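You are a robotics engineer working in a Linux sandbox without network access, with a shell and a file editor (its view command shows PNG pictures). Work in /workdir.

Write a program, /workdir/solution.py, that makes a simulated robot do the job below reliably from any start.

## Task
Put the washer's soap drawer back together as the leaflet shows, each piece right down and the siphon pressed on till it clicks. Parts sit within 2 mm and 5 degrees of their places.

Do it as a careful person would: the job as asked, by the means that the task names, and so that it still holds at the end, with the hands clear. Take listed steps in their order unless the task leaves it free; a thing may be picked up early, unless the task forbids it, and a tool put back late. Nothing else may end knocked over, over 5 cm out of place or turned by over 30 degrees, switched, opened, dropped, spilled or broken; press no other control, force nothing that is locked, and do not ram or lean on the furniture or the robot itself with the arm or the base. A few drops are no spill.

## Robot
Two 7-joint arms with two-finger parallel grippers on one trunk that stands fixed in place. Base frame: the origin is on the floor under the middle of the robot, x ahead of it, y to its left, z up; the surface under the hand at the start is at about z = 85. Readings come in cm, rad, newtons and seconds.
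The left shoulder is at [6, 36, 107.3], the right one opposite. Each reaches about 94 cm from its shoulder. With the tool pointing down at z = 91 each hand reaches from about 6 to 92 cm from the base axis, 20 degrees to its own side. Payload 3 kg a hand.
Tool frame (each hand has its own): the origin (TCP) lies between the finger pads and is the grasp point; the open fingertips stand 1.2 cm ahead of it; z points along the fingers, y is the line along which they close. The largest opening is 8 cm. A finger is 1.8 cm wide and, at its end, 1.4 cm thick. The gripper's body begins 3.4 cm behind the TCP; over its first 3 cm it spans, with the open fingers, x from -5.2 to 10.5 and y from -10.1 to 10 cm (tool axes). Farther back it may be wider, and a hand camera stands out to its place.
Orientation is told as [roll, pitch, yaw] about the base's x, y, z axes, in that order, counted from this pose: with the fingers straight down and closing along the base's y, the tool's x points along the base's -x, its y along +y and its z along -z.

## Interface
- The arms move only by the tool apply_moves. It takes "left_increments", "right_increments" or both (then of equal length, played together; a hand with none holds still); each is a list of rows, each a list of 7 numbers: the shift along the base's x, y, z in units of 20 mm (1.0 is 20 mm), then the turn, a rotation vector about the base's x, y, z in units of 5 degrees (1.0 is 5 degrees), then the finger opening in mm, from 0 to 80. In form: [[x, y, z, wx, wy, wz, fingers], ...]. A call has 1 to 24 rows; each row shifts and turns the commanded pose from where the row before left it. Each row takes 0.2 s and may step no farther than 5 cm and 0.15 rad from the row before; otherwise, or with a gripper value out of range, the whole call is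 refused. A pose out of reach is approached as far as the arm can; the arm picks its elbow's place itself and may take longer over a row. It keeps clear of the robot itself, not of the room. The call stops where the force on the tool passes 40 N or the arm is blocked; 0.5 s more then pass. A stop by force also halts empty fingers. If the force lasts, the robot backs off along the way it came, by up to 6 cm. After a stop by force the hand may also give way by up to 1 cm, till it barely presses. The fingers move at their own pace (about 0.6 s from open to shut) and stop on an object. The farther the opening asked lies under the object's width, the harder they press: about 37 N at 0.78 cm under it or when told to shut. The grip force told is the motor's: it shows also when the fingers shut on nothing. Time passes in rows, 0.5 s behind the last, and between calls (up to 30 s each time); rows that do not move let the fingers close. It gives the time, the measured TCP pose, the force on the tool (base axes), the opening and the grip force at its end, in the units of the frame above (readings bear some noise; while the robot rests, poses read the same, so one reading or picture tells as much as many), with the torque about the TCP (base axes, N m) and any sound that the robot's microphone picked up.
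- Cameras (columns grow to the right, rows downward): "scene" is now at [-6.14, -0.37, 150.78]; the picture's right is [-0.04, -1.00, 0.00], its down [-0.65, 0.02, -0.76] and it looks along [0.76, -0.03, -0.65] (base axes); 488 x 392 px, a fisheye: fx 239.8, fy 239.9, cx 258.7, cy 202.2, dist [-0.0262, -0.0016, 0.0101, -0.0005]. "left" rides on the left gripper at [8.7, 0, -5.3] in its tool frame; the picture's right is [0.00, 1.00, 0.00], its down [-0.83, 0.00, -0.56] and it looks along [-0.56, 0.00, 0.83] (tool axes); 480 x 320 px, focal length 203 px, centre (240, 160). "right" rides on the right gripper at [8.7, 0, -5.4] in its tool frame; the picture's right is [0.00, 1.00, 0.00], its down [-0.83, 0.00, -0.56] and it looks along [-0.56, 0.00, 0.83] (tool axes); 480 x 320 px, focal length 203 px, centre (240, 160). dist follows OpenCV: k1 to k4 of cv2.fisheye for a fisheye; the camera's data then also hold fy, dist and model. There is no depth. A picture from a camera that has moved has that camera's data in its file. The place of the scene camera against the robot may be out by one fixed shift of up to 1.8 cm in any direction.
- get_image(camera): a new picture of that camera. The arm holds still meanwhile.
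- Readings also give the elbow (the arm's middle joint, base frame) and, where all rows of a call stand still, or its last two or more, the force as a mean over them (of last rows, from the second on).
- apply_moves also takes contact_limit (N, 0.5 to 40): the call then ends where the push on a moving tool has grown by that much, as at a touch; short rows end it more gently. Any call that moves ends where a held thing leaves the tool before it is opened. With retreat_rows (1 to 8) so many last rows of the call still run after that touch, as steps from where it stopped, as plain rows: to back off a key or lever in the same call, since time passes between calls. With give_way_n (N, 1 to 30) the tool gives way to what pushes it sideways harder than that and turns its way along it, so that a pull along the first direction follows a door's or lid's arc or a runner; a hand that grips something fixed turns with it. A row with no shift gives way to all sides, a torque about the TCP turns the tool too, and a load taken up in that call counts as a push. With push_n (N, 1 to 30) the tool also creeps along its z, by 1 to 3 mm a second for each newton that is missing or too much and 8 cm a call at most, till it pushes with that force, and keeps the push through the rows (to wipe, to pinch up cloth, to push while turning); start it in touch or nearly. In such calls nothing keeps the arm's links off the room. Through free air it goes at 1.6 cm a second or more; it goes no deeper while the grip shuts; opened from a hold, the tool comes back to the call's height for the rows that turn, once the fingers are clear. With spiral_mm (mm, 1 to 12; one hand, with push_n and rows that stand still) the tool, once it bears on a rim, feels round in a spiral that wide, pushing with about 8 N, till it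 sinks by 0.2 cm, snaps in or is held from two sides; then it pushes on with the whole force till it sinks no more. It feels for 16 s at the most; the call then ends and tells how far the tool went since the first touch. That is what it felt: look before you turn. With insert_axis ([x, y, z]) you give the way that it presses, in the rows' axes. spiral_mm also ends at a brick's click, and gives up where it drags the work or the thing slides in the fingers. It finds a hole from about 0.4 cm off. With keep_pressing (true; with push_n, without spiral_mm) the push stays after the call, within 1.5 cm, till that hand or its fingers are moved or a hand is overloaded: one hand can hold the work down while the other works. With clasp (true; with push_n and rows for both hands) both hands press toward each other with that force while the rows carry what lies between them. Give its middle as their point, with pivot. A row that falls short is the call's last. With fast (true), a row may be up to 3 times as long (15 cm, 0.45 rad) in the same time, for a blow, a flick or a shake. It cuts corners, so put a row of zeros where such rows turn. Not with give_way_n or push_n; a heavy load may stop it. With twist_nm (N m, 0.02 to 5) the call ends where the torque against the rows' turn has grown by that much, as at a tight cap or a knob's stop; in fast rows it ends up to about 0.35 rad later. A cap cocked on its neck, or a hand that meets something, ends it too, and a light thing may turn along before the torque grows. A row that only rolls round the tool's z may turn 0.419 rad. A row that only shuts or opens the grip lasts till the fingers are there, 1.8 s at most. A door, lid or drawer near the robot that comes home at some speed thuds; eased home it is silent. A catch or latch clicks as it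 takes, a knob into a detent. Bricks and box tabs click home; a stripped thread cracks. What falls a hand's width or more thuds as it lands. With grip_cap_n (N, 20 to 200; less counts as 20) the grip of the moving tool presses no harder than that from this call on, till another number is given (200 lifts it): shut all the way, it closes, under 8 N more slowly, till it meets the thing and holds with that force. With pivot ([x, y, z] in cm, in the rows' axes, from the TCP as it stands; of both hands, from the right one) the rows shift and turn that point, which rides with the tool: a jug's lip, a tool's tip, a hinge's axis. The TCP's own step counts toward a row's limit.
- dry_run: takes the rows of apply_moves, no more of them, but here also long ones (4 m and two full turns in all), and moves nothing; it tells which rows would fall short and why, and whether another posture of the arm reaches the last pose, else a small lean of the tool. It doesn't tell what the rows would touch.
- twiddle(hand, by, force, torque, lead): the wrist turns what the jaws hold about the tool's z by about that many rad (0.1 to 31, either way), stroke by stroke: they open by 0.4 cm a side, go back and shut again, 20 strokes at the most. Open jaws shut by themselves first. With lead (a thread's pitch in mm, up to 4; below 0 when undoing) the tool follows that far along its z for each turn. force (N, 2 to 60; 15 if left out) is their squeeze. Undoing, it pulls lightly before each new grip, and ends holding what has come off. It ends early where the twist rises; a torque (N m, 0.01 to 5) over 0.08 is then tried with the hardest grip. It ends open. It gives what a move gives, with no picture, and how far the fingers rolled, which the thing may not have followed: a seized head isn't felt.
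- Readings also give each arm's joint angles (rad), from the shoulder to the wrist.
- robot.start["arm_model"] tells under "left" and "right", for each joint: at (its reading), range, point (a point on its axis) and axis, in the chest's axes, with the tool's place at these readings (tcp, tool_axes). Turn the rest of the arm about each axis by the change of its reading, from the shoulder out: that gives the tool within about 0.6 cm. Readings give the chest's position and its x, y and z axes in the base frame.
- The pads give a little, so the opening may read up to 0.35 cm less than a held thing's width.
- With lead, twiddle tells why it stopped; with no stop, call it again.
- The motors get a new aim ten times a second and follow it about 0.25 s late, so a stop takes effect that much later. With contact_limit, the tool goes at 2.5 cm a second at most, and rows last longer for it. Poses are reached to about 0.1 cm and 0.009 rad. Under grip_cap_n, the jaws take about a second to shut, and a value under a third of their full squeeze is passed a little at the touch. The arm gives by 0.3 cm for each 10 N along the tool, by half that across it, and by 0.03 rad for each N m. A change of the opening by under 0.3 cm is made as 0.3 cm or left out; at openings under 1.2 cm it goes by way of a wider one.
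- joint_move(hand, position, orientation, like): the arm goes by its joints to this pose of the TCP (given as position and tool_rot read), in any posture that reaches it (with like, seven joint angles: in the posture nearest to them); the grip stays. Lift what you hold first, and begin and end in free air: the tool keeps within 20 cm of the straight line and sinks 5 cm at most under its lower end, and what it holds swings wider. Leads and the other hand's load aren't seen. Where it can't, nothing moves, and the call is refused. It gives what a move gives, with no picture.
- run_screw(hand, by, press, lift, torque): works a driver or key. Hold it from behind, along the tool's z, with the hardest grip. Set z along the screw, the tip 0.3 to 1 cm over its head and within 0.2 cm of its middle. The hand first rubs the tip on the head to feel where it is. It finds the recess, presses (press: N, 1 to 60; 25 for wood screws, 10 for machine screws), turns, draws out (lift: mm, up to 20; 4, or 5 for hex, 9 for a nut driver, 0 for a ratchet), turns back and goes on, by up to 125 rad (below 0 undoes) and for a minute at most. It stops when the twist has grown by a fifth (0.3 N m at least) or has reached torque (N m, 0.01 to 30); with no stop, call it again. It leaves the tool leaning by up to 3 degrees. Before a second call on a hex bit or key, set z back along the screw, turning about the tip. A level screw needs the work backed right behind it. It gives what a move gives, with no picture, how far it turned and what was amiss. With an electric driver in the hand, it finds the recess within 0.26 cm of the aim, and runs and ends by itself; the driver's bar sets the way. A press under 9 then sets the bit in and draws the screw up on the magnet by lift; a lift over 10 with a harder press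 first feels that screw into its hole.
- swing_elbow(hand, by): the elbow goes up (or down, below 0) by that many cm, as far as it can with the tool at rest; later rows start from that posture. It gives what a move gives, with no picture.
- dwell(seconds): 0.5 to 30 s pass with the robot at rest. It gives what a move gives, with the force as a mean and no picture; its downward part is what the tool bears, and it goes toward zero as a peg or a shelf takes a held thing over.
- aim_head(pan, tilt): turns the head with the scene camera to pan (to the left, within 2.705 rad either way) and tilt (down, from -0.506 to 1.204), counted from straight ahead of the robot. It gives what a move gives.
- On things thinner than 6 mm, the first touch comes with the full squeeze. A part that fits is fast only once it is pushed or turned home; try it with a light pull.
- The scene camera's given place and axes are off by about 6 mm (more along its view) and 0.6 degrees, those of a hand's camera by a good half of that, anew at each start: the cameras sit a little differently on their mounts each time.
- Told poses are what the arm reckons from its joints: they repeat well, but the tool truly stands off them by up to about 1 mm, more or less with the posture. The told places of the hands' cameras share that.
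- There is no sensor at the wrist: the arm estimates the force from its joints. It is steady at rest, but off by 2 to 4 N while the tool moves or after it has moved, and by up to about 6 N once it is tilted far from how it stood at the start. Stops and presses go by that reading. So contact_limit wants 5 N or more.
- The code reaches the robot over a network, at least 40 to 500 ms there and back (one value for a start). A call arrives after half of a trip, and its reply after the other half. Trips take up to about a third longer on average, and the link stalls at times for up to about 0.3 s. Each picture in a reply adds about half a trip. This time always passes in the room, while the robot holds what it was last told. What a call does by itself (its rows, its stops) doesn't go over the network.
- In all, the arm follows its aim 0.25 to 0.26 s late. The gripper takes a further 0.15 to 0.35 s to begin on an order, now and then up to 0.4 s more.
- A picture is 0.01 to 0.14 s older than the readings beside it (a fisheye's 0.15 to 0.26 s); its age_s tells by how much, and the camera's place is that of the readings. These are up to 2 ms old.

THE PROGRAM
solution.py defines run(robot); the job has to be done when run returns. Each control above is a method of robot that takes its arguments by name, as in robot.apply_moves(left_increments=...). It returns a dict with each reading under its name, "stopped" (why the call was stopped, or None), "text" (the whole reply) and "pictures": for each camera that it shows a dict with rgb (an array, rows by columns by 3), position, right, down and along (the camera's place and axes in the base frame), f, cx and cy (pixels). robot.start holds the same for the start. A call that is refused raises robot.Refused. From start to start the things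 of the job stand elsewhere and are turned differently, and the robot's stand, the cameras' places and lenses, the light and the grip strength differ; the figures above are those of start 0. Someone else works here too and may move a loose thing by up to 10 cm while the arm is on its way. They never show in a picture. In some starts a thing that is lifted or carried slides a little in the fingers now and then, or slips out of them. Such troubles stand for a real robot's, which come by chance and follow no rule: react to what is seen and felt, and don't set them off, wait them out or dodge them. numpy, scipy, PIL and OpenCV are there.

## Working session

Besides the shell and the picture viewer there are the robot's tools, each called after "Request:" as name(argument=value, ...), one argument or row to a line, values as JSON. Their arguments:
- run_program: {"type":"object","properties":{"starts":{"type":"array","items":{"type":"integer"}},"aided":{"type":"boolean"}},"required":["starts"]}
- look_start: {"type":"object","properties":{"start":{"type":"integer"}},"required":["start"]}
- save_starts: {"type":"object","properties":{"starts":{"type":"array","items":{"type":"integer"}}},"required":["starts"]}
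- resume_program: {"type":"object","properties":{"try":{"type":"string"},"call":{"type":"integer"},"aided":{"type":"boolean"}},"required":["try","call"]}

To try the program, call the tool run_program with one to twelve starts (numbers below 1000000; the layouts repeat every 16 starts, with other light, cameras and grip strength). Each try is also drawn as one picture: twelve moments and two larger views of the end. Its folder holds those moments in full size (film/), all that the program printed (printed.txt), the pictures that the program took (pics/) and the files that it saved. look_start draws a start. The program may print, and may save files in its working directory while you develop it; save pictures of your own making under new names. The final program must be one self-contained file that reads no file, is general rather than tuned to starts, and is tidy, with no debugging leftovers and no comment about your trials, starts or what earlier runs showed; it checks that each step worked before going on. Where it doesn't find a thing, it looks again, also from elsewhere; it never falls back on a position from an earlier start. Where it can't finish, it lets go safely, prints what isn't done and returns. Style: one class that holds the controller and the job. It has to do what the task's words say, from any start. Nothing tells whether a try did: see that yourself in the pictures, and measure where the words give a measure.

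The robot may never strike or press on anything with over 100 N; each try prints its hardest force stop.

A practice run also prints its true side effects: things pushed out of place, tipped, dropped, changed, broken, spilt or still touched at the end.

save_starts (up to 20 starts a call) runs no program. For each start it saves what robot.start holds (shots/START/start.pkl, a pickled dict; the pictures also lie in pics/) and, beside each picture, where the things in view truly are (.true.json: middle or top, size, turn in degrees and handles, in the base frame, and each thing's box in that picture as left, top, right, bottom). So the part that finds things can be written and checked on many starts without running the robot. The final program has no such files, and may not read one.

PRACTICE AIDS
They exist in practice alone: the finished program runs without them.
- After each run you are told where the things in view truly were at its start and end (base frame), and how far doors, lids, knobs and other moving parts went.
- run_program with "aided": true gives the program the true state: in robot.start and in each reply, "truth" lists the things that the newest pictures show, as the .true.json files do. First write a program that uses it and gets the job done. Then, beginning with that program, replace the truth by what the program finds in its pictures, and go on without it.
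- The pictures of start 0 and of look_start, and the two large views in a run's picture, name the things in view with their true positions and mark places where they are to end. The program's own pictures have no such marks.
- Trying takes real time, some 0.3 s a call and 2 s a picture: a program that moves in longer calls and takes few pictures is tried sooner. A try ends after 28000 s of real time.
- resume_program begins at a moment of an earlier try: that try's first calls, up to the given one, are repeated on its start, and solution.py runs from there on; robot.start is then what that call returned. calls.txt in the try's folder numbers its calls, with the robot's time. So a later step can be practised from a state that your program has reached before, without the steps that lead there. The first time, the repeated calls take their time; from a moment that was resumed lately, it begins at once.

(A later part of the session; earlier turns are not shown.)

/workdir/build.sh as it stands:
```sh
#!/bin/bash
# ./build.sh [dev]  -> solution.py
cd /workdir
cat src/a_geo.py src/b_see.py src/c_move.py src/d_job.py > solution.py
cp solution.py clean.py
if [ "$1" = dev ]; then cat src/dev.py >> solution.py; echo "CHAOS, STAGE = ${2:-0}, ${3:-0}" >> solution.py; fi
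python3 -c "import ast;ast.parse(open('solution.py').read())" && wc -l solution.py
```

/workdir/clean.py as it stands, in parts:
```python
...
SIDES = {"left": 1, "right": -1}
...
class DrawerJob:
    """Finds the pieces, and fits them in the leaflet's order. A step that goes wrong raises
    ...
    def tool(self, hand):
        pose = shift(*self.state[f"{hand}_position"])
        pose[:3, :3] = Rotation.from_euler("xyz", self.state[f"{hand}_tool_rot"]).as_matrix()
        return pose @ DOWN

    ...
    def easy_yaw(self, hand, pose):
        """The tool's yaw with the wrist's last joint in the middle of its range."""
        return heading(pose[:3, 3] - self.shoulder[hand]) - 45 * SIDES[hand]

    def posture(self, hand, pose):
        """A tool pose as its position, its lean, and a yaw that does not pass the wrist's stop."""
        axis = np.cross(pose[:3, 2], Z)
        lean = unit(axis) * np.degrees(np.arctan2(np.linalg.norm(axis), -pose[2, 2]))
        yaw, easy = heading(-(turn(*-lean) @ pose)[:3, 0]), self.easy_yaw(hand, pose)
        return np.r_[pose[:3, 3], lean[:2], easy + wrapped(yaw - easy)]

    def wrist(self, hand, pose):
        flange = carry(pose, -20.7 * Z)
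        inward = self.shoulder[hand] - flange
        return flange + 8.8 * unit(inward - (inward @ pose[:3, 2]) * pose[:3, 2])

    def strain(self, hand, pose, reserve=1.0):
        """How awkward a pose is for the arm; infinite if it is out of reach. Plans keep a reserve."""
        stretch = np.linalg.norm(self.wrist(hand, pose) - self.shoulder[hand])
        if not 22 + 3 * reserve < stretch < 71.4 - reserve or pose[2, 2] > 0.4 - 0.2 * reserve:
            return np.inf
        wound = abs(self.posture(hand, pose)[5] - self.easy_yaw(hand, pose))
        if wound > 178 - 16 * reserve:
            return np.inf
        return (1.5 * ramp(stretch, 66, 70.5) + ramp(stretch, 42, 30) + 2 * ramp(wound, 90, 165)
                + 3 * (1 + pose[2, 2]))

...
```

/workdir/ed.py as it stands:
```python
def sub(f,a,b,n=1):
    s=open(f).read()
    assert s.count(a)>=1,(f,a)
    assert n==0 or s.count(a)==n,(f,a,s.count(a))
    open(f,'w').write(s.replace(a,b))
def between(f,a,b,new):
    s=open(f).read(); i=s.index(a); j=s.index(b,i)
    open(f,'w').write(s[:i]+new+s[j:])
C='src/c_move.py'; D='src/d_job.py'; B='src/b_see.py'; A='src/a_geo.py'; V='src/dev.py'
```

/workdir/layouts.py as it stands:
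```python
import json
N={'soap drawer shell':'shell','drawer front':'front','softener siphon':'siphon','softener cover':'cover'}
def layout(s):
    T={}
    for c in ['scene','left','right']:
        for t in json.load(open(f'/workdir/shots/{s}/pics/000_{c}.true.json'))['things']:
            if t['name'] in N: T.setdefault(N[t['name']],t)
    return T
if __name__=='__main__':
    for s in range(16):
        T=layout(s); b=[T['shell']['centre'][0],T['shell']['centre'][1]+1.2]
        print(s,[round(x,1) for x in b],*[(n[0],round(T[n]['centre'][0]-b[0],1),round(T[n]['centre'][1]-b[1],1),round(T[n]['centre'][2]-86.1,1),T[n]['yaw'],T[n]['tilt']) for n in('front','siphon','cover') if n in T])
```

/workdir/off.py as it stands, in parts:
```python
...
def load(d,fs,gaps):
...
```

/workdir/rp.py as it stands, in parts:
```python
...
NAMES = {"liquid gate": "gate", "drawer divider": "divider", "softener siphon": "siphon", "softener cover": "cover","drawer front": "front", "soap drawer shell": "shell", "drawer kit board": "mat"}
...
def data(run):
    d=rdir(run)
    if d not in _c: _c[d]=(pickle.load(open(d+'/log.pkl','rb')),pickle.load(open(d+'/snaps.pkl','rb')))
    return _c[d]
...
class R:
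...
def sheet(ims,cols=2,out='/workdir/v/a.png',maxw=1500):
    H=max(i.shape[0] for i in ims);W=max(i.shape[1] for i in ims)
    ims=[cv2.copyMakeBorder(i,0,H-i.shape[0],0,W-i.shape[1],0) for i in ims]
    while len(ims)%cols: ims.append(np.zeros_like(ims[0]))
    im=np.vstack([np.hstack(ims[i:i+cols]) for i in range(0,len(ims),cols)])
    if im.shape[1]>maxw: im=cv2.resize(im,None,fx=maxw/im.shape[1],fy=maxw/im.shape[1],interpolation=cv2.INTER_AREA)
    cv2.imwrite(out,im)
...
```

```bash
cd /workdir
ls shots/0 shots/0/pics | head -20; python3 -c "
import json,glob
f=glob.glob('shots/0/pics/*scene*.true.json')[0]
d=json.load(open(f)); print(type(d))
for t in (d if isinstance(d,list) else d.get('things',d)): 
    if 'drawer' in t['name'] or 'softener' in t['name'] or 'gate' in t['name']: print(t)
"; ls runs/033_start4307; head -5 runs/033_start4307/calls.txt; cat off.py
```

```text
shots/0:
pics
start.pkl

shots/0/pics:
000_left.json
000_left.png
000_left.true.json
000_right.json
000_right.png
000_right.true.json
000_scene.json
000_scene.png
000_scene.true.json
<class 'dict'>
{'name': 'liquid gate', 'centre': [50.3, 11.5, 89.4], 'size': [0.3, 5.5, 6.6], 'yaw': -90.0, 'tilt': 0, 'foot_top_z': [86.1, 92.7]}
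{'name': 'drawer divider', 'centre': [58.8, 11.5, 89.4], 'size': [0.3, 4.4, 6.6], 'yaw': -90.0, 'tilt': 0, 'foot_top_z': [86.1, 92.7]}
{'name': 'softener cover', 'centre': [66.2, -31.9, 86.8], 'size': [9.5, 5.1, 2.5], 'yaw': 20.0, 'tilt': 13, 'foot_top_z': [84.9, 88.8], 'box': [317, 198, 339, 214]}
{'name': 'drawer front', 'centre': [49.9, 19.7, 89.6], 'size': [2.3, 13.6, 7.0], 'yaw': 135.0, 'tilt': 0, 'foot_top_z': [86.1, 93.1], 'box': [181, 215, 210, 251]}
{'name': 'softener siphon', 'centre': [53.3, -25.0, 87.0], 'size': [1.8, 1.8, 6.8], 'yaw': 168.0, 'tilt': 90, 'foot_top_z': [85.9, 88.0], 'box': [309, 224, 328, 231]}
{'name': 'soap drawer shell', 'centre': [55.5, -5.2, 88.6], 'size': [20.0, 12.2, 5.0], 'yaw': -90.0, 'tilt': 0, 'foot_top_z': [86.1, 91.1], 'box': [236, 206, 295, 240]}
{'name': 'drawer kit board', 'centre': [55.5, -4.0, 86.2], 'size': [56.0, 19.0, 2.5], 'yaw': -90.0, 'tilt': 0, 'foot_top_z': [85.0, 87.5], 'box': [182, 209, 341, 250]}
calls.txt
film
film.png
pics
printed.txt
solution.py
1 1.8 s apply_moves
2 3.8 s apply_moves
3 5.6 s apply_moves
4 7.0 s apply_moves
5 8.1 s aim_head
"""views from the pictures of a clean run: j,views=load('021_start777772',['361_left','362_right'],gaps)"""
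from rp import *
import json
def pic(d,f):
    p=json.load(open(f'runs/{d}/pics/{f}.json')); p['rgb']=cv2.imread(f'runs/{d}/pics/{f}.png')[...,::-1].copy()
    if 'f' not in p: print(p.keys())
    return p
def load(d,fs,gaps):
    st=dict(data((22,110))[0][0][2]); st['pictures']={h:pic(d,'000_'+h) for h in SIDES}
    r=R(); r.start=data((22,110))[0][0][2]; j=DrawerJob(r)
    tools={h:j.tool(h) for h in SIDES}
    for f in fs:
        h=f.split('_')[1]; tools[h]=j.told_camera(pic(d,f))@inverse(j.lens[h])
    j.tool=lambda h:tools[h]; j.gap=lambda h:gaps[h]
    views=[]
    for f in fs:
        h=f.split('_')[1]; r.p=pic(d,f); v=j.take_view(h); v.n=f; views.append(v)
    return j,views
```

View /workdir/runs/033_start4307/film.png

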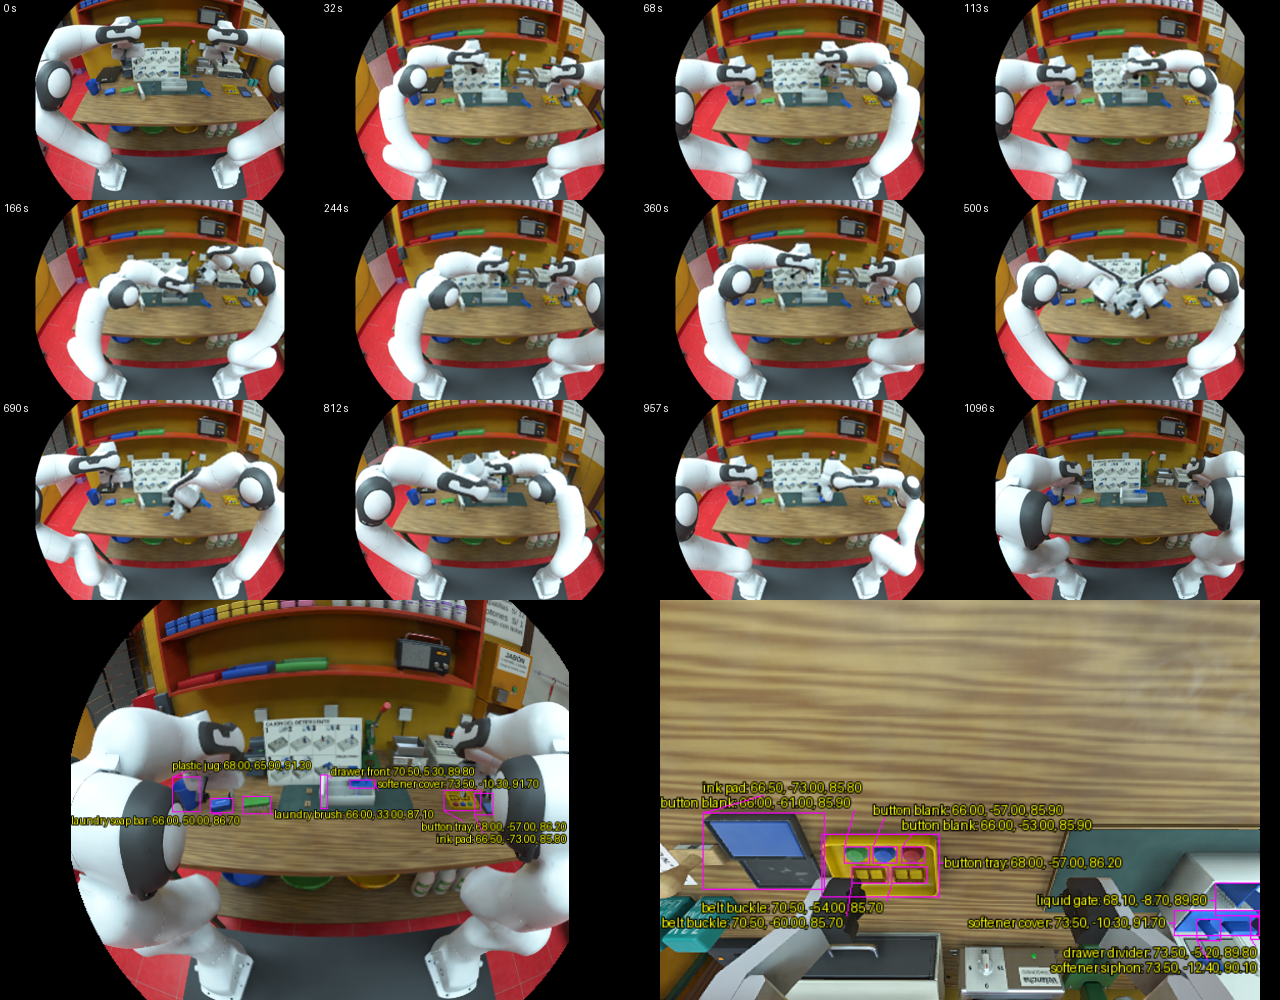

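```bash
cd /workdir && cat > t21.py <<'E'
import sys,glob,pickle,numpy as np
from rp import NAMES
np.set_printoptions(precision=2,suppress=True,linewidth=200)
rows={k:[] for k in('gate','divider','siphon','cover','front')}
for r in sys.argv[1:]:
  for d in sorted(glob.glob('runs/%03d_start*'%int(r))):
    try: log=pickle.load(open(d+'/log.pkl','rb'))
    except Exception: continue
    if 'back together' not in open(d+'/dev.txt').read(): continue
    T={}
    for n,k,o in log:
        for t in o.get('truth') or []:
            if t['name'] in NAMES: T[NAMES[t['name']]]=t
    if len(T)<7: continue
    s=T['shell']; c=np.array(s['centre'])
    # yaw of the shell from rounded values
    a=np.radians(s['yaw']+90); R=np.array([[np.cos(a),np.sin(a),0],[-np.sin(a),np.cos(a),0],[0,0,1]])
    for k in rows: rows[k].append(R@(np.array(T[k]['centre'])-c))
for k,v in rows.items():
    v=np.array(v); print(k,len(v),'mean',v.mean(0),'sd',v.std(0),'min',v.min(0),'max',v.max(0))
d=np.array(rows['cover'])-np.array(rows['siphon']); print('cover-siphon',d.mean(0),d.std(0),np.unique(d[:,1].round(1),return_counts=True))
E
python3 t21.py 19 28 30 31; python3 t21.py 10 11 12 14 15
```

```text
gate 33 mean [-2.35 -3.51  1.2 ] sd [0.05 0.05 0.  ] min [-2.46 -3.6   1.2 ] max [-2.24 -3.4   1.2 ]
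divider 33 mean [2.97 0.04 1.2 ] sd [0.04 0.05 0.  ] min [ 2.9  -0.05  1.2 ] max [3.01 0.1  1.2 ]
siphon 33 mean [ 2.98 -7.18  1.5 ] sd [0.04 0.05 0.  ] min [ 2.87 -7.25  1.5 ] max [ 3.05 -7.1   1.5 ]
cover 33 mean [ 2.99 -5.12  3.1 ] sd [0.06 0.07 0.  ] min [ 2.9 -5.3  3.1] max [ 3.1 -5.   3.1]
front 33 mean [-0.03 10.52  1.2 ] sd [0.07 0.05 0.  ] min [-0.2 10.4  1.2] max [ 0.17 10.61  1.2 ]
cover-siphon [0.01 2.06 1.6 ] [0.06 0.07 0.  ] (array([1.8, 1.9, 2. , 2.1]), array([ 1,  1,  9, 22]))
gate 20 mean [-2.37 -3.51  1.2 ] sd [0.05 0.05 0.  ] min [-2.5 -3.6  1.2] max [-2.3 -3.4  1.2]
divider 20 mean [2.96 0.03 1.2 ] sd [0.05 0.04 0.  ] min [ 2.9 -0.   1.2] max [3.  0.1 1.2]
siphon 20 mean [ 2.96 -7.19  1.5 ] sd [0.05 0.03 0.  ] min [ 2.9  -7.25  1.5 ] max [ 3.  -7.1  1.5]
cover 20 mean [ 2.98 -5.22  3.12] sd [0.06 0.06 0.09] min [ 2.9 -5.3  3.1] max [ 3.1 -5.1  3.5]
front 20 mean [-0.05 10.5   1.2 ] sd [0.1  0.04 0.  ] min [-0.2 10.4  1.2] max [ 0.18 10.6   1.2 ]
cover-siphon [0.02 1.97 1.62] [0.06 0.07 0.09] (array([1.8, 1.9, 2. , 2.1]), array([ 1,  5, 12,  2]))
```

```bash
cd /workdir && grep -n -A3 'name == "cover"' src_v01*/d_job.py src_v020/d_job.py | cut -c1-200; grep -l "cover does not sit\|cover has not gone" runs/*/printed.txt runs/*/dev.txt | cut -d/ -f2 | sort -u | tr '\n' ' '; cat t_ins.py
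```

```text
src_v019/d_job.py:543:        if name == "cover":  # it is drawn toward its fin and its lower edge, so that the far edges fall in
src_v019/d_job.py-544-            draw = self.places["shell"][:3, :2] @ (0.2 * unit(arrival[:2, 2]) + (0, 0.15)) + 0.05 * Z
src_v019/d_job.py-545-            self.move(hand, shift(*draw) @ self.aim[hand], step=0.1)
src_v019/d_job.py-546-        self.places[name] = self.seat(name)
--
src_v020/d_job.py:547:        if name == "cover":  # it is drawn toward its fin and its lower edge, so that the far edges fall in
src_v020/d_job.py-548-            draw = self.places["shell"][:3, :2] @ (0.2 * unit(arrival[:2, 2]) + (0, 0.15)) + 0.05 * Z
src_v020/d_job.py-549-            self.move(hand, shift(*draw) @ self.aim[hand], step=0.1)
src_v020/d_job.py-550-        self.places[name] = self.seat(name)
014_start10 015_start21 017_start12 017_start39 021_start901232 022_start777772 022_start901232 033_start4256 033_start4290 033_start4307 """true offset of a piece from the shell at each insertion's entry"""
import sys,glob,re
from rp import *
piece=sys.argv[1]
for d in sorted(glob.glob('runs/*_start*')):
    run=tuple(map(int,re.findall(r'\d+',d)))
    if run[0]<int(sys.argv[2]) or not glob.glob(d+'/snaps.pkl'): continue
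    txt=open(d+'/dev.txt').read().split('\n'); log,snaps=data(run)
    for i,l in enumerate(txt):
        m=re.match(r'#(\d+) t=\d+ INSERT %s (\w+)'%piece,l)
        if not m: continue
        n0,hand=int(m[1]),m[2]
        k=next((k for k in range(n0+1,len(log)) if log[k][0]=='apply_moves' and 'contact_limit' in log[k][1]),None)
        if k is None or k>n0+40: continue
        pn=max(n for n in snaps if n<k)
        if pn<n0: continue
        cam,st,rd,tr=pickle.loads(snaps[pn])
        j=DrawerJob.__new__(DrawerJob); j.state=rd; t0=j.tool(hand)
        j.state=log[k-1][2]; t1=j.tool(hand); j.state=log[k][2]; t2=j.tool(hand); k2=k+1 if log[k+1][0]=='apply_moves' and 'contact_limit' in log[k+1][1] else k; j.state=log[k2][2]; t2=j.tool(hand)
        out=next((x for x in txt[i+1:] if x.startswith(('Setback','#'))),'')
        c=np.r_[tr[piece]['centre'],1]; sh=np.array(tr['shell']['centre'])
        a=(t1@inverse(t0)@c)[:3]-sh; b=(t2@inverse(t0)@c)[:3]-sh
        nxt=min((n for n in snaps if n>k),default=pn); st2=pickle.loads(snaps[nxt])[1]
        print(run,n0,hand[0],'above',a,'stop',b,'yaw',tr[piece]['yaw'],tr['shell']['yaw'],'tilt',tr[piece]['tilt'],'drift',np.degrees(rotation_vector(t2@inverse(t1))).round(1),'FAIL' if 'Setback' in out else '')
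```

```bash
cd /workdir && for s in 4307 4290 4256 4205 4273; do echo $s $(ls runs/033_start$s/pics | grep png | sed 's/.png//; s/_left/l/; s/_right/r/; s/_scene/s/' | tr '\n' ' '); done; cat t15.py
```

```text
4307 000l 000r 000s 008s 014r 020l 024l 029l 033l 038l 042l 048r 052r 057r 061r 065r 070r 079l 098r 099l 115l 118l 123l 129l 145l 149l 152l 158l 164l 177l 180l 185l 189l 206l 209l 213l 218l 221l 224l 229l 233l 240r 261r 265r 269r 273r 278r 293l 294r 312r 313l 327l 330l 335l 342r 360r 364r 367r 372r 379l 396r 397l 426l 427r 447r 451r 454r 461r 477l 478r 480l 481r 483l 484r 487l 488r 500l 501r 503l 504r 506l 507r 509l 510r 523l 524r 526l 527r 529l 530r 532l 533r 553r 558r 561r 565r 571r 587l 588r 590l 591r 607r 610r 615r 622l 637r 638l 652l 655l 659l
4290 000l 000r 000s 009s 015r 021l 025l 030l 034l 039l 043l 049r 053r 057r 060r 065r 069r 077l 096r 097l 112l 116l 120l 127l 143r 144l 157l 161l 165l 174r 193l 194r 219r 222r 225r 228r 234r 239r 242r 247r 250r 256r 274l 275r 305r 306l 327l 331l 334l 343r 361r 364r 367r 373r 378r 392l 393r 395l 396r 398l 399r 412l 413r 415l 416r 418l 419r 421l 422r 435r 438r 443r 450l 471r 472l 485l 489l 493l
4256 000l 000r 000s 008s 013r 020l 024l 029l 032l 037l 041l 047r 051r 054r 058r 063r 067r 075l 095r 096l 111l 115l 119l 126l 143r 144l 146r 147l 162l 165l 170l 179r 184r 189r 192r 196r 205r 222r 226r 231r 235r 240r 257l 258r 277r 278l 297l 302l 306l 315r 335l 336r 362r 366r 369r 374r 380r 396l 397r 399l 400r 418r 422r 425r 431l 444r 445l 447r 448l 470l 473l 477l 491l 509r 510l 523l 527l 531l
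4205 000l 000r 000s 008s 014r 020l 024l 029l 033l 038l 042l 048r 052r 057r 061r 065r 070r 079l 099r 100l 171r 172l 174r 175l 189l 193l 197l 203l 218l 221l 225l 230l 235l 250r 251l 264l 267l 272l 282r 299l 300r 316l 319l 322l 325l 334r 349l 350r 378r 379l 381r 382l 401l 405l 408l 415r 432l 433r 435l 436r 450r 453r 457r 465l 482r 483l 501l 504l 509l
4273 000l 000r 000s 008s 014r 020l 024l 029l 033l 038l 042l 048r 052r 056r 059r 064r 068r 076l 094l 097l 102l 108l 113l 131r 132l 148l 153l 158l 162l 178r 179l 193l 197l 202l 210r 229l 230r 253r 254l 276l 280l 283l 288l 304r 305l 314r 315l 317r 318l 337l 341l 346l 350l 365r 366l 378l 383l 387l
import glob,cv2,numpy as np,sys
ims=[]
for d in sorted(glob.glob(f'runs/{sys.argv[1]}_start*')):
    f=sorted(glob.glob(d+'/pics/*.png'),key=lambda f:int(f.split('/')[-1].split('_')[0]))[-3]
    im=cv2.imread(f)[::-1,::-1][40:280,100:380]; im=cv2.resize(im,None,fx=1.3,fy=1.3,interpolation=cv2.INTER_CUBIC)
    cv2.putText(im,d.split('start')[1],(4,16),0,.6,(0,255,255),2); ims.append(im)
while len(ims)%4: ims.append(np.zeros_like(ims[0]))
cv2.imwrite('v/a.png',np.vstack([np.hstack(ims[i:i+4]) for i in range(0,len(ims),4)]))
```

```bash
cd /workdir && cat > q5.py <<'E'
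import sys,json
from off import *
d=sys.argv[1]; fs=[f[:-1]+{'l':'_left','r':'_right'}[f[-1]] for f in sys.argv[2:]]
ims=[]
for f in fs:
    j,v=load(d,[f],{'left':8,'right':8}); h=f.split('_')[1]
    print(f,j.posture(h,j.tool(h)),'easy',round(j.easy_yaw(h,j.tool(h))),'stretch',round(np.linalg.norm(j.wrist(h,j.tool(h))-j.shoulder[h]),1))
    im=cv2.resize(np.ascontiguousarray(v[0].picture['rgb'][::-1,::-1,::-1][10:290,70:410]),None,fx=1.4,fy=1.4,interpolation=cv2.INTER_CUBIC)
    cv2.putText(im,f,(4,14),0,.5,(0,255,255),1); ims.append(im)
sheet(ims,3)
E
python3 q5.py 033_start4307 461r 478r 481r 484r 488r 477l 487l 501r 510r 571r 588r 587l; sed -n '474,502p' runs/033_start4307/calls.txt | tr '\n' ';'
```

```text
461_right [ 62.   -33.29  94.45  13.39  -5.34  47.27] easy 48 stretch 45.8
478_right [ 73.39  -7.99  98.68   0.31  -0.17 -90.05] easy 68 stretch 65.2
481_right [ 73.44  -8.02  97.66  -8.96   0.12 -90.11] easy 68 stretch 66.6
484_right [ 73.44  -8.02  97.65  -8.96   0.12 -90.11] easy 68 stretch 66.6
488_right [ 73.44  -8.02  97.65  -8.96   0.12 -90.11] easy 68 stretch 66.6
477_left [ 54.66   0.57 109.7  -17.26 -30.1  -29.92] easy -81 stretch 43.7
487_left [ 54.61   0.58 109.73 -17.28 -30.11 -29.9 ] easy -81 stretch 43.6
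501_right [ 73.29  -8.07 103.4  -11.06  -3.64 -90.47] easy 68 stretch 66.6
510_right [ 73.28  -8.21  98.8  -14.54  -4.33 -90.91] easy 67 stretch 65.8
571_right [ 48.44 -25.77  94.15  -0.79  10.22 180.65] easy 59 stretch 39.6
588_right [73.33 -8.26 98.86  9.93  0.01 90.18] easy 67 stretch 63.8
587_left [ 67.6   -0.58 105.86 -30.15 -17.38 -60.04] easy -76 stretch 55.1
474 857.5 s get_image;475 857.7 s get_image;476 859.5 s apply_moves;477 859.6 s get_image;478 859.7 s get_image;479 860.9 s apply_moves;480 861.0 s get_image;481 861.2 s get_image;482 862.5 s apply_moves;483 862.6 s get_image;484 862.8 s get_image;485 864.0 s apply_moves;486 865.0 s apply_moves;487 867.6 s apply_moves;488 870.4 s apply_moves;489 872.6 s apply_moves;490 872.7 s dry_run;491 877.3 s apply_moves;492 877.7 s dry_run;493 879.9 s apply_moves;494 885.4 s apply_moves;495 887.5 s apply_moves;496 888.5 s apply_moves;497 892.0 s apply_moves;498 893.6 s apply_moves;499 895.2 s apply_moves;500 897.2 s apply_moves;501 897.3 s dry_run;502 898.5 s apply_moves;
```

View /workdir/v/a.png

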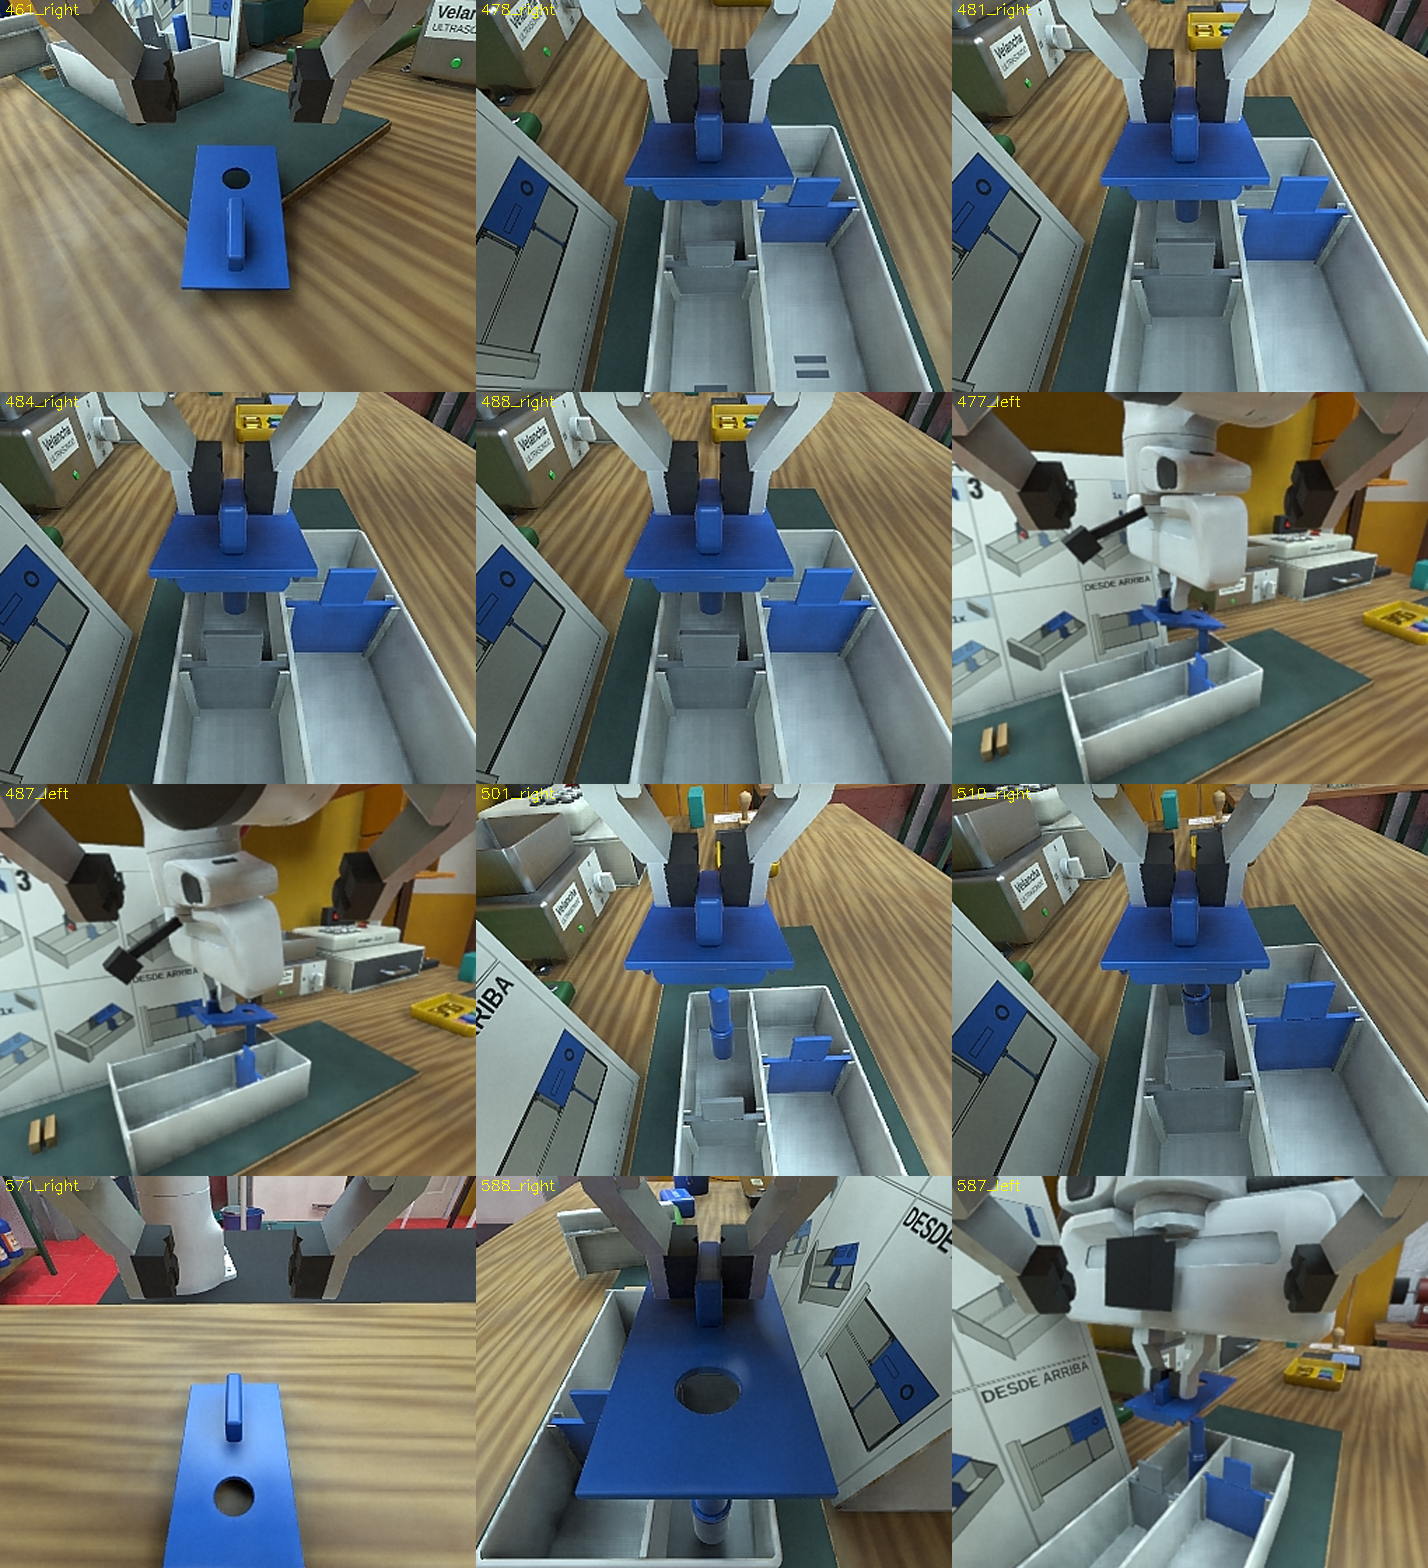

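```bash
cd /workdir && cat > t22.py <<'E'
import sys,glob,re
from rp import *
r=R(); r.start=data((22,110))[0][0][2]
rng={h:np.array(r.start['arm_model'][h]['range']) for h in SIDES}
print(np.degrees(rng['right']).round().tolist())
j=DrawerJob.__new__(DrawerJob); j.shoulder={h:np.add(r.start["chest position"],r.start["arm_model"][h]["point"][0]) for h in SIDES}
out=[]
for rn in sys.argv[1:]:
  for d in sorted(glob.glob('runs/%03d_start*'%int(rn))):
    try: log=pickle.load(open(d+'/log.pkl','rb'))
    except Exception: continue
    txt=open(d+'/dev.txt').read().split('\n')
    for i,l in enumerate(txt):
        m=re.match(r'#(\d+) t=\d+ INSERT (\w+) (\w+)',l)
        if not m: continue
        n0,piece,hand=int(m[1]),m[2],m[3]
        nxt=next((x for x in txt[i+1:] if x.startswith(('Setback','#'))),'')
        if 'LOWERED' not in nxt: continue
        k=int(nxt.split()[0][1:]); o=log[k][2]
        if hand+'_position' not in o: continue
        j.state=o; t=j.tool(hand); w=j.posture(hand,t)[5]-j.easy_yaw(hand,t)
        q=np.array(o[hand+'_joint angles']); mar=np.degrees(np.minimum(q-rng[hand][:,0],rng[hand][:,1]-q))
        if abs(w)>125 or mar.min()<12: out.append((abs(w),f"{d[5:]} {piece} {hand[0]} w{w:.0f} x{t[0,3]:.0f} y{t[1,3]:.0f} q{np.degrees(q).round().astype(int).tolist()} m{mar.min():.0f}@{mar.argmin()+1} {' '.join(nxt.split()[2:5])}"))
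for w,s in sorted(out)[::-1][:60]: print(s)
print(len(out))
E
python3 t22.py 19 22 28 30 31
```

```text
[[-164.0, 164.0], [-99.0, 99.0], [-164.0, 164.0], [6.0, 174.0], [-164.0, 164.0], [-33.0, 179.0], [-209.0, 119.0]]
019_start28 cover r w-159 x69 y-8 q[-108, -56, 114, 91, 54, 69, 86] m33@7 True calls 3
022_start777772 cover r w-159 x69 y-8 q[38, 34, -14, 93, -5, 56, 119] m-0@7 True calls 9
022_start777772 cover r w-159 x69 y-8 q[31, 34, -6, 85, -7, 66, 119] m-0@7 False calls 52
028_start777772 cover r w-159 x69 y-8 q[28, 32, -5, 94, 4, 54, 111] m8@7 True calls 3
031_start323 cover r w-157 x74 y-8 q[33, 42, -15, 79, 12, 61, 106] m13@7 True calls 3
028_start205 front l w-108 x67 y6 q[159, -68, -105, 80, -57, 87, -126] m5@1 True calls 3
019_start12 front l w72 x66 y6 q[160, -54, -111, 82, -42, 85, 49] m4@1 False calls 39
019_start45 cover r w21 x69 y-8 q[-139, -34, 159, 94, 14, 54, -75] m5@3 True calls 3
028_start205 cover r w21 x69 y-8 q[-139, -34, 160, 94, 13, 55, -74] m4@3 True calls 3
028_start112 cover r w17 x59 y-8 q[-133, -21, 161, 113, -2, 52, -60] m3@3 True calls 3
022_start901232 cover r w17 x59 y-8 q[-130, -21, 158, 111, -1, 54, -60] m6@3 False calls 52
11
```

```bash
cd /workdir && cat > t23.py <<'E'
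import sys,glob,re
from rp import *
r=R(); r.start=data((22,110))[0][0][2]
rng={h:np.array(r.start['arm_model'][h]['range']) for h in SIDES}
j=DrawerJob.__new__(DrawerJob); j.shoulder={h:np.add(r.start["chest position"],r.start["arm_model"][h]["point"][0]) for h in SIDES}
rows=[]
for rn in sys.argv[1:]:
  for d in sorted(glob.glob('runs/%03d_start*'%int(rn))):
    try: log=pickle.load(open(d+'/log.pkl','rb'))
    except Exception: continue
    for n,k,o in log:
        if n!='apply_moves': continue
        h='left' if 'left_increments' in k else 'right'
        j.state=o; t=j.tool(h); w=j.posture(h,t)[5]-j.easy_yaw(h,t)
        q=np.array(o[h+'_joint angles']); mar=np.degrees(np.minimum(q-rng[h][:,0],rng[h][:,1]-q))
        rows.append((w*SIDES[h],mar[6],mar.min(),'out of reach' in o['text'],abs(np.degrees(q[0]))))
rows=np.array(rows)
for a in list(range(-180,-90,10))+list(range(90,180,10)):
    s=rows[(rows[:,0]>=a)&(rows[:,0]<a+10)]
    if len(s): print(a,len(s),'q7 margin pct 0/10/50',np.percentile(s[:,1],[0,10,50]).round(),'at limit',(s[:,1]<1).sum(),'oor',int(s[:,3].sum()),'q1>95',(s[:,4]>95).mean().round(2))
print(len(rows),(rows[:,2]<1).sum(),rows[:,3].sum())
E
python3 t23.py 19 22 28 30 31; grep -h -B30 HANDOVER runs/0{19,22,28,30,31}_*/dev.txt | grep "PICK\|HANDOVER" | awk '/PICK/{p=$4} /HANDOVER/{c[p]++} END{for(k in c)print k,c[k]}'; cat t_plan.py
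```

```text
-170 23 q7 margin pct 0/10/50 [11. 15. 21.] at limit 0 oor 0 q1>95 0.0
-160 107 q7 margin pct 0/10/50 [-0.  0.  6.] at limit 25 oor 0 q1>95 0.03
-150 135 q7 margin pct 0/10/50 [ 4. 12. 23.] at limit 0 oor 0 q1>95 0.04
-140 453 q7 margin pct 0/10/50 [-1. 22. 38.] at limit 1 oor 0 q1>95 0.03
-130 115 q7 margin pct 0/10/50 [21. 36. 47.] at limit 0 oor 0 q1>95 0.06
-120 160 q7 margin pct 0/10/50 [20. 36. 62.] at limit 0 oor 0 q1>95 0.03
-110 220 q7 margin pct 0/10/50 [ 1. 30. 61.] at limit 0 oor 0 q1>95 0.07
-100 173 q7 margin pct 0/10/50 [ 0. 62. 79.] at limit 1 oor 0 q1>95 0.03
90 119 q7 margin pct 0/10/50 [40. 46. 66.] at limit 0 oor 0 q1>95 0.01
100 41 q7 margin pct 0/10/50 [36. 47. 59.] at limit 0 oor 0 q1>95 0.02
110 48 q7 margin pct 0/10/50 [ 7. 39. 44.] at limit 0 oor 0 q1>95 0.02
120 103 q7 margin pct 0/10/50 [20. 23. 38.] at limit 0 oor 0 q1>95 0.0
130 139 q7 margin pct 0/10/50 [10. 18. 28.] at limit 0 oor 0 q1>95 0.12
140 132 q7 margin pct 0/10/50 [ 0.  8. 16.] at limit 1 oor 0 q1>95 0.27
150 187 q7 margin pct 0/10/50 [-0.  0.  4.] at limit 73 oor 0 q1>95 0.05
160 18 q7 margin pct 0/10/50 [-0.  0.  4.] at limit 6 oor 0 q1>95 0.0
12693 126 0.0
divider 5
front 9
gate 17
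cover 2
siphon 51
"""planner-only simulation on true/random layouts: python3 t_plan.py [first last] ; no robot, no vision"""
import sys,pickle,time,numpy as np,io,contextlib
from clean import *
import clean
from layouts import layout
np.set_printoptions(precision=1,suppress=True,linewidth=200)
def settle(name,x,y,yaw,mat,rest=0):
    th=MODELS[name]; r=th.rests[rest][0]
    best=None
    G=placed(mat,GROUND)
    pts=np.vstack([th.corners,th.points])
    for tx,ty in product(range(-20,21,4) if name!='siphon' else range(-20,21,4),(0,)):
        p=shift(x,y,0)@turn(y=tx)@turn(z=yaw)@shift(*-carry(r,th.middle))@r
        q=carry(p,pts); l=carry(inverse(mat),q)
        g=np.where((abs(l[:,0])<9.5)&(abs(l[:,1])<28),0,-1.1)+mat[2,3]
        dz=(g-q[:,2]).max()
        if best is None or dz<best[0]-1e-3 or (abs(dz-best[0])<1e-3 and abs(tx)<best[2]): best=(dz,shift(z=dz)@p,abs(tx))
    return best[1]
class Bot:
    Refused=ZeroDivisionError
    def __init__(s,n): s.start=pickle.load(open(f'shots/{n}/start.pkl','rb'))
class Sim(DrawerJob):
    def setup(s,world):
        s.world=world; s.state=dict(s.state); s.story=[]; s.poses={h:DrawerJob.tool(s,h) for h in SIDES}; s.gaps={h:8. for h in SIDES}
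    def tool(s,h): return s.poses[h] if hasattr(s,'poses') else DrawerJob.tool(s,h)
    def gap(s,h): return s.gaps[h]
    def survey(s,d):
        for n,p in s.world.items(): s.note(n,p)
        for h,side in SIDES.items(): s.poses[h]=s.aim[h]=shift(40,38*side,112)@DOWN
    def play(s,h,poses,**o):
        s.poses[h]=s.aim[h]=poses[-1]; s.state['text']=''
        if s.opening[h]>0: s.gaps[h]=s.opening[h]
        s.check_hold()
        if s.held: s.world[s.held.name]=s.places[s.held.name]
    def feel(s,h,goal,step=.4,limit=8):
        if limit==10: goal=shift(z=.6)@goal
        if limit==6: goal=shift(z=1.)@goal
        s.play(h,[goal]); return False
    def press(s,h): s.clicked=True; return True
    def shut_on(s,h,n,g): s.gaps[h]=(g.becomes or g).width; return super().shut_on(h,n,g)
    def in_reach(s,h,p): return True
    def take_view(s,c): return Record(told=s.tool(c)@s.lens[c])
    def best_fit(s,n,poses,*a,**k): return poses[0],1.
    def missed(s,*a): return False
    def follow_board(s,*a): pass
    def measure_hold(s,*a,**k): pass
    def inspect(s,n): s.done.append(n); s.reserve=1.0; s.failed.clear()
    def lower(s,h,home,slack): s.move(h,home); return True
    def search(s,n): s.note(n,s.world[n])
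    def pick(s,w): s.story.append(f'{w.name[:3]}-{w.hand[0]}({w.grasp.width:.1f},{w.cost:.1f})'); super().pick(w)
    def slide(s,w):
        s.story.append(f'SLIDE-{w.name[:3]}-{w.hand[0]}({w.slide[:2]},{"top" if w.touch.pressed else "side"},{w.touch.width:.0f})'); super().slide(w); s.world[w.name]=shift(*w.slide)@s.world[w.name]
    def hand_over(s,*a): s.story.append('HO'); super().hand_over(*a)
    def lay_aside(s,*a): s.story.append('ASIDE'); super().lay_aside(*a)
    def insert(s,seat,op): s.story.append(f'in{s.seating(s.held.hand,s.held.name,s.held.grasp)[0]:.1f}'+(f't{np.degrees(np.arccos(seat[2,2])):.0f}' if seat[2,2]<.9999 else '')); super().insert(seat,op)
def world(n,rng=None):
    T=layout(n%16); b=np.array(T['shell']['centre'][:2])+[0,1.2]; mat=shift(*b,86.1)
    W={'mat':mat,'shell':mat@shift(y=-1.2),'gate':mat@MODELS['gate'].holder,'divider':mat@MODELS['divider'].holder}
    box={'front':((-11,6),(12,28)),'siphon':((-10,17),(-30,-9)),'cover':((-10,12),(-30,-15))}
    r=rng or np.random.default_rng(n)
    for k in('front','cover','siphon'):
        for _ in range(500):
            xy=T[k]['centre'][:2] if rng is None else b+[r.uniform(*q) for q in box[k]]
            yaw=T[k]['yaw']+90 if rng is None and k!='siphon' else r.uniform(0,360)
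            p=settle(k,*xy,yaw,mat)
            oth=joined([placed(W[o],MODELS[o].boxes) for o in W if o!='mat']+[placed(mat,q) for q in(LEAFLET,HOLDERS,KEEP_OUT)])
            if (rng is None and k!='siphon') or clearance(placed(p,MODELS[k].boxes),oth)>(.3 if rng is None else .8): break
        W[k]=p
    return W
def trial(n,W):
    j=Sim(Bot(n%16)); j.setup(W); t=time.time(); out=io.StringIO()
    desc=' '.join(f"{k[0]}{carry(inverse(W['mat'])@W[k],MODELS[k].middle)[:2]}{heading(W[k][:3,2 if k=='siphon' else 0]):.0f}" for k in('front','siphon','cover'))
    with contextlib.redirect_stdout(out): j.run()
    lines=list(dict.fromkeys(out.getvalue().strip().split('\n')))
    return j,desc,lines,time.time()-t
if __name__=='__main__':
    quiet=len(sys.argv)>3
    for n in (range(int(sys.argv[1]),int(sys.argv[2])) if sys.argv[1]!='-' else map(int,sys.argv[2].split(','))):
        W=world(n,np.random.default_rng(n) if n>=16 else None)
        j,desc,lines,t=trial(n,W)
        if not quiet or len(lines)>1: print(n,W['mat'][:2,3],desc if len(lines)>1 else '',f'{t:.0f}s',' '.join(x for x in j.story if not x.startswith(('in','gat','div')))[:200],'|',' '.join(lines[:-1]).replace('Setback: ','')[:60], 'OK' if len(j.done)==5 else 'FAIL',flush=True)
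```

```bash
cd /workdir && (time python3 t_plan.py 0 16) > plan_before.txt 2>&1; cat plan_before.txt | cut -c1-190
```

```text
0 [55.5 -4. ]  10s sip-l(1.8,2.9) HO cov-r(0.8,1.7) fro-l(1.6,0.2) |  OK
1 [80.5  6. ]  6s sip-r(1.8,1.4) HO cov-r(0.8,0.6) ASIDE cov-r(5.1,2.8) HO fro-l(1.6,0.1) |  OK
2 [70.5  6. ]  6s sip-r(1.8,1.8) HO cov-r(0.8,0.0) fro-l(1.6,0.0) |  OK
3 [70.5 -4. ]  10s sip-r(6.8,1.4) ASIDE sip-r(1.8,0.5) HO cov-r(0.8,0.0) fro-l(1.6,0.0) |  OK
4 [65.5 -9. ]  6s sip-r(1.8,3.4) HO cov-r(0.8,0.0) fro-l(1.6,0.0) |  OK
5 [65.5  6. ]  9s sip-r(1.8,2.5) HO cov-r(0.8,0.0) fro-l(1.6,0.0) |  OK
6 [70.5 -4. ]  14s sip-r(1.4,4.2) ASIDE sip-r(1.8,1.2) HO cov-r(0.8,0.4) fro-l(2.5,5.4) |  OK
7 [70.5  1. ]  6s sip-r(2.3,7.6) HO cov-r(0.8,1.2) fro-l(1.6,0.0) |  OK
8 [70.5  6. ]  8s sip-r(1.8,4.4) HO cov-r(0.8,0.0) fro-l(1.6,0.0) |  OK
9 [70.5  1. ]  7s sip-r(1.8,1.2) HO cov-r(5.1,2.2) HO fro-l(1.6,0.0) |  OK
10 [65.5  6. ]  10s fro-l(1.6,0.0) ASIDE sip-r(1.8,0.1) HO cov-r(0.8,0.0) fro-l(1.6,0.4) |  OK
11 [60.5  1. ]  7s sip-r(1.8,0.1) HO cov-r(0.8,0.6) fro-l(1.6,0.0) |  OK
12 [65.5 -4. ]  11s HO fro-l(1.6,0.0) ASIDE sip-r(4.3,8.8) HO cov-r(0.8,0.0) fro-l(1.6,0.3) |  OK
13 [65.5 -4. ]  37s SLIDE-sip-r([-0.  -5.5],side,5) sip-r(1.8,5.4) HO cov-r(0.8,1.3) fro-l(1.9,3.1) |  OK
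14 [70.5 -4. ]  7s sip-r(1.8,2.7) HO cov-r(0.8,0.0) fro-l(1.6,0.1) |  OK
15 [65.5  1. ]  10s fro-l(1.6,0.8) ASIDE sip-l(1.8,2.0) HO cov-r(0.8,0.6) fro-l(1.6,0.3) |  OK

real	2m43.439s
user	2m43.424s
sys	0m0.039s
```

```bash
cd /workdir && cat > p.py <<'E'
from ed import *
sub(C,"if wound > 178 - 16 * reserve:","if wound > 174 - 24 * reserve:")
E
PYTHONPATH=. python3 p.py && ./build.sh && (python3 t_plan.py 0 8 > pa1.txt & python3 t_plan.py 8 16 > pa2.txt; wait); cat pa1.txt pa2.txt | cut -c1-190 > plan_after.txt; diff <(sed -E 's/ [0-9]+s //' plan_before.txt) <(sed -E 's/ [0-9]+s //' plan_after.txt) | grep '^>'
```

```text
1737 solution.py
> 0 [55.5 -4. ] sip-l(1.8,2.9) HO cov-r(0.8,0.0) fro-l(1.6,0.2) |  OK
> 7 [70.5  1. ] sip-r(4.3,9.3) HO cov-r(0.8,1.2) fro-l(1.6,0.0) |  OK
```

```bash
cd /workdir && python3 q5.py 033_start4256 380r 397r 400r 418r 422r 431l 444r 445l 470l; python3 q5.py 033_start4290 378r 393r 396r 413r 422r | cut -c1-120 >&2;  python3 q5.py 033_start4256 380r 397r 400r 418r 422r 431l 444r 445l 470l > /dev/null
```

```text
380_right [ 37.84 -26.07  93.98  -0.52   9.69  -0.36] easy 62 stretch 29.3
397_right [58.64 -8.38 98.97 -9.81 -0.06 89.85] easy 73 stretch 53.9
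400_right [ 58.65  -8.3   96.26 -10.32   0.34  90.39] easy 73 stretch 53.6
418_right [ 55.62  -6.89 101.98 -10.04   0.11  90.42] easy 75 stretch 53.1
422_right [ 51.49  -2.73 101.11  -2.49  -4.31 -29.76] easy 81 stretch 49.0
431_left [ 58.78  -8.37  99.5   -3.41   0.75 -89.52] easy -85 stretch 60.9
444_right [ 44.57 -18.27 107.53  17.27 -30.31  29.82] easy 70 stretch 26.4
445_left [ 58.57  -8.27  98.68  -0.06  -0.03 -89.82] easy -85 stretch 61.1
470_left [ 55.76  -0.38 101.04  -4.99  -0.21 -89.74] easy -81 stretch 53.6378_right [ 57.64 -19.74  94.32  24.47  -4.61 117.89] easy 62 stretch 42.2
393_right [73.46  1.9  98.85 20.26  0.16 90.94] easy 74 stretch 66.2
396_right [73.6   2.15 96.79  0.76  0.06 90.29] easy 74 stretch 69.5
413_right [ 73.41   2.14 101.97  -1.43  -2.92  90.16] easy 75 stretch 69.7
422_right [73.4   2.12 98.05 -1.47 -2.91 90.17] easy 74 stretch 68.9
```

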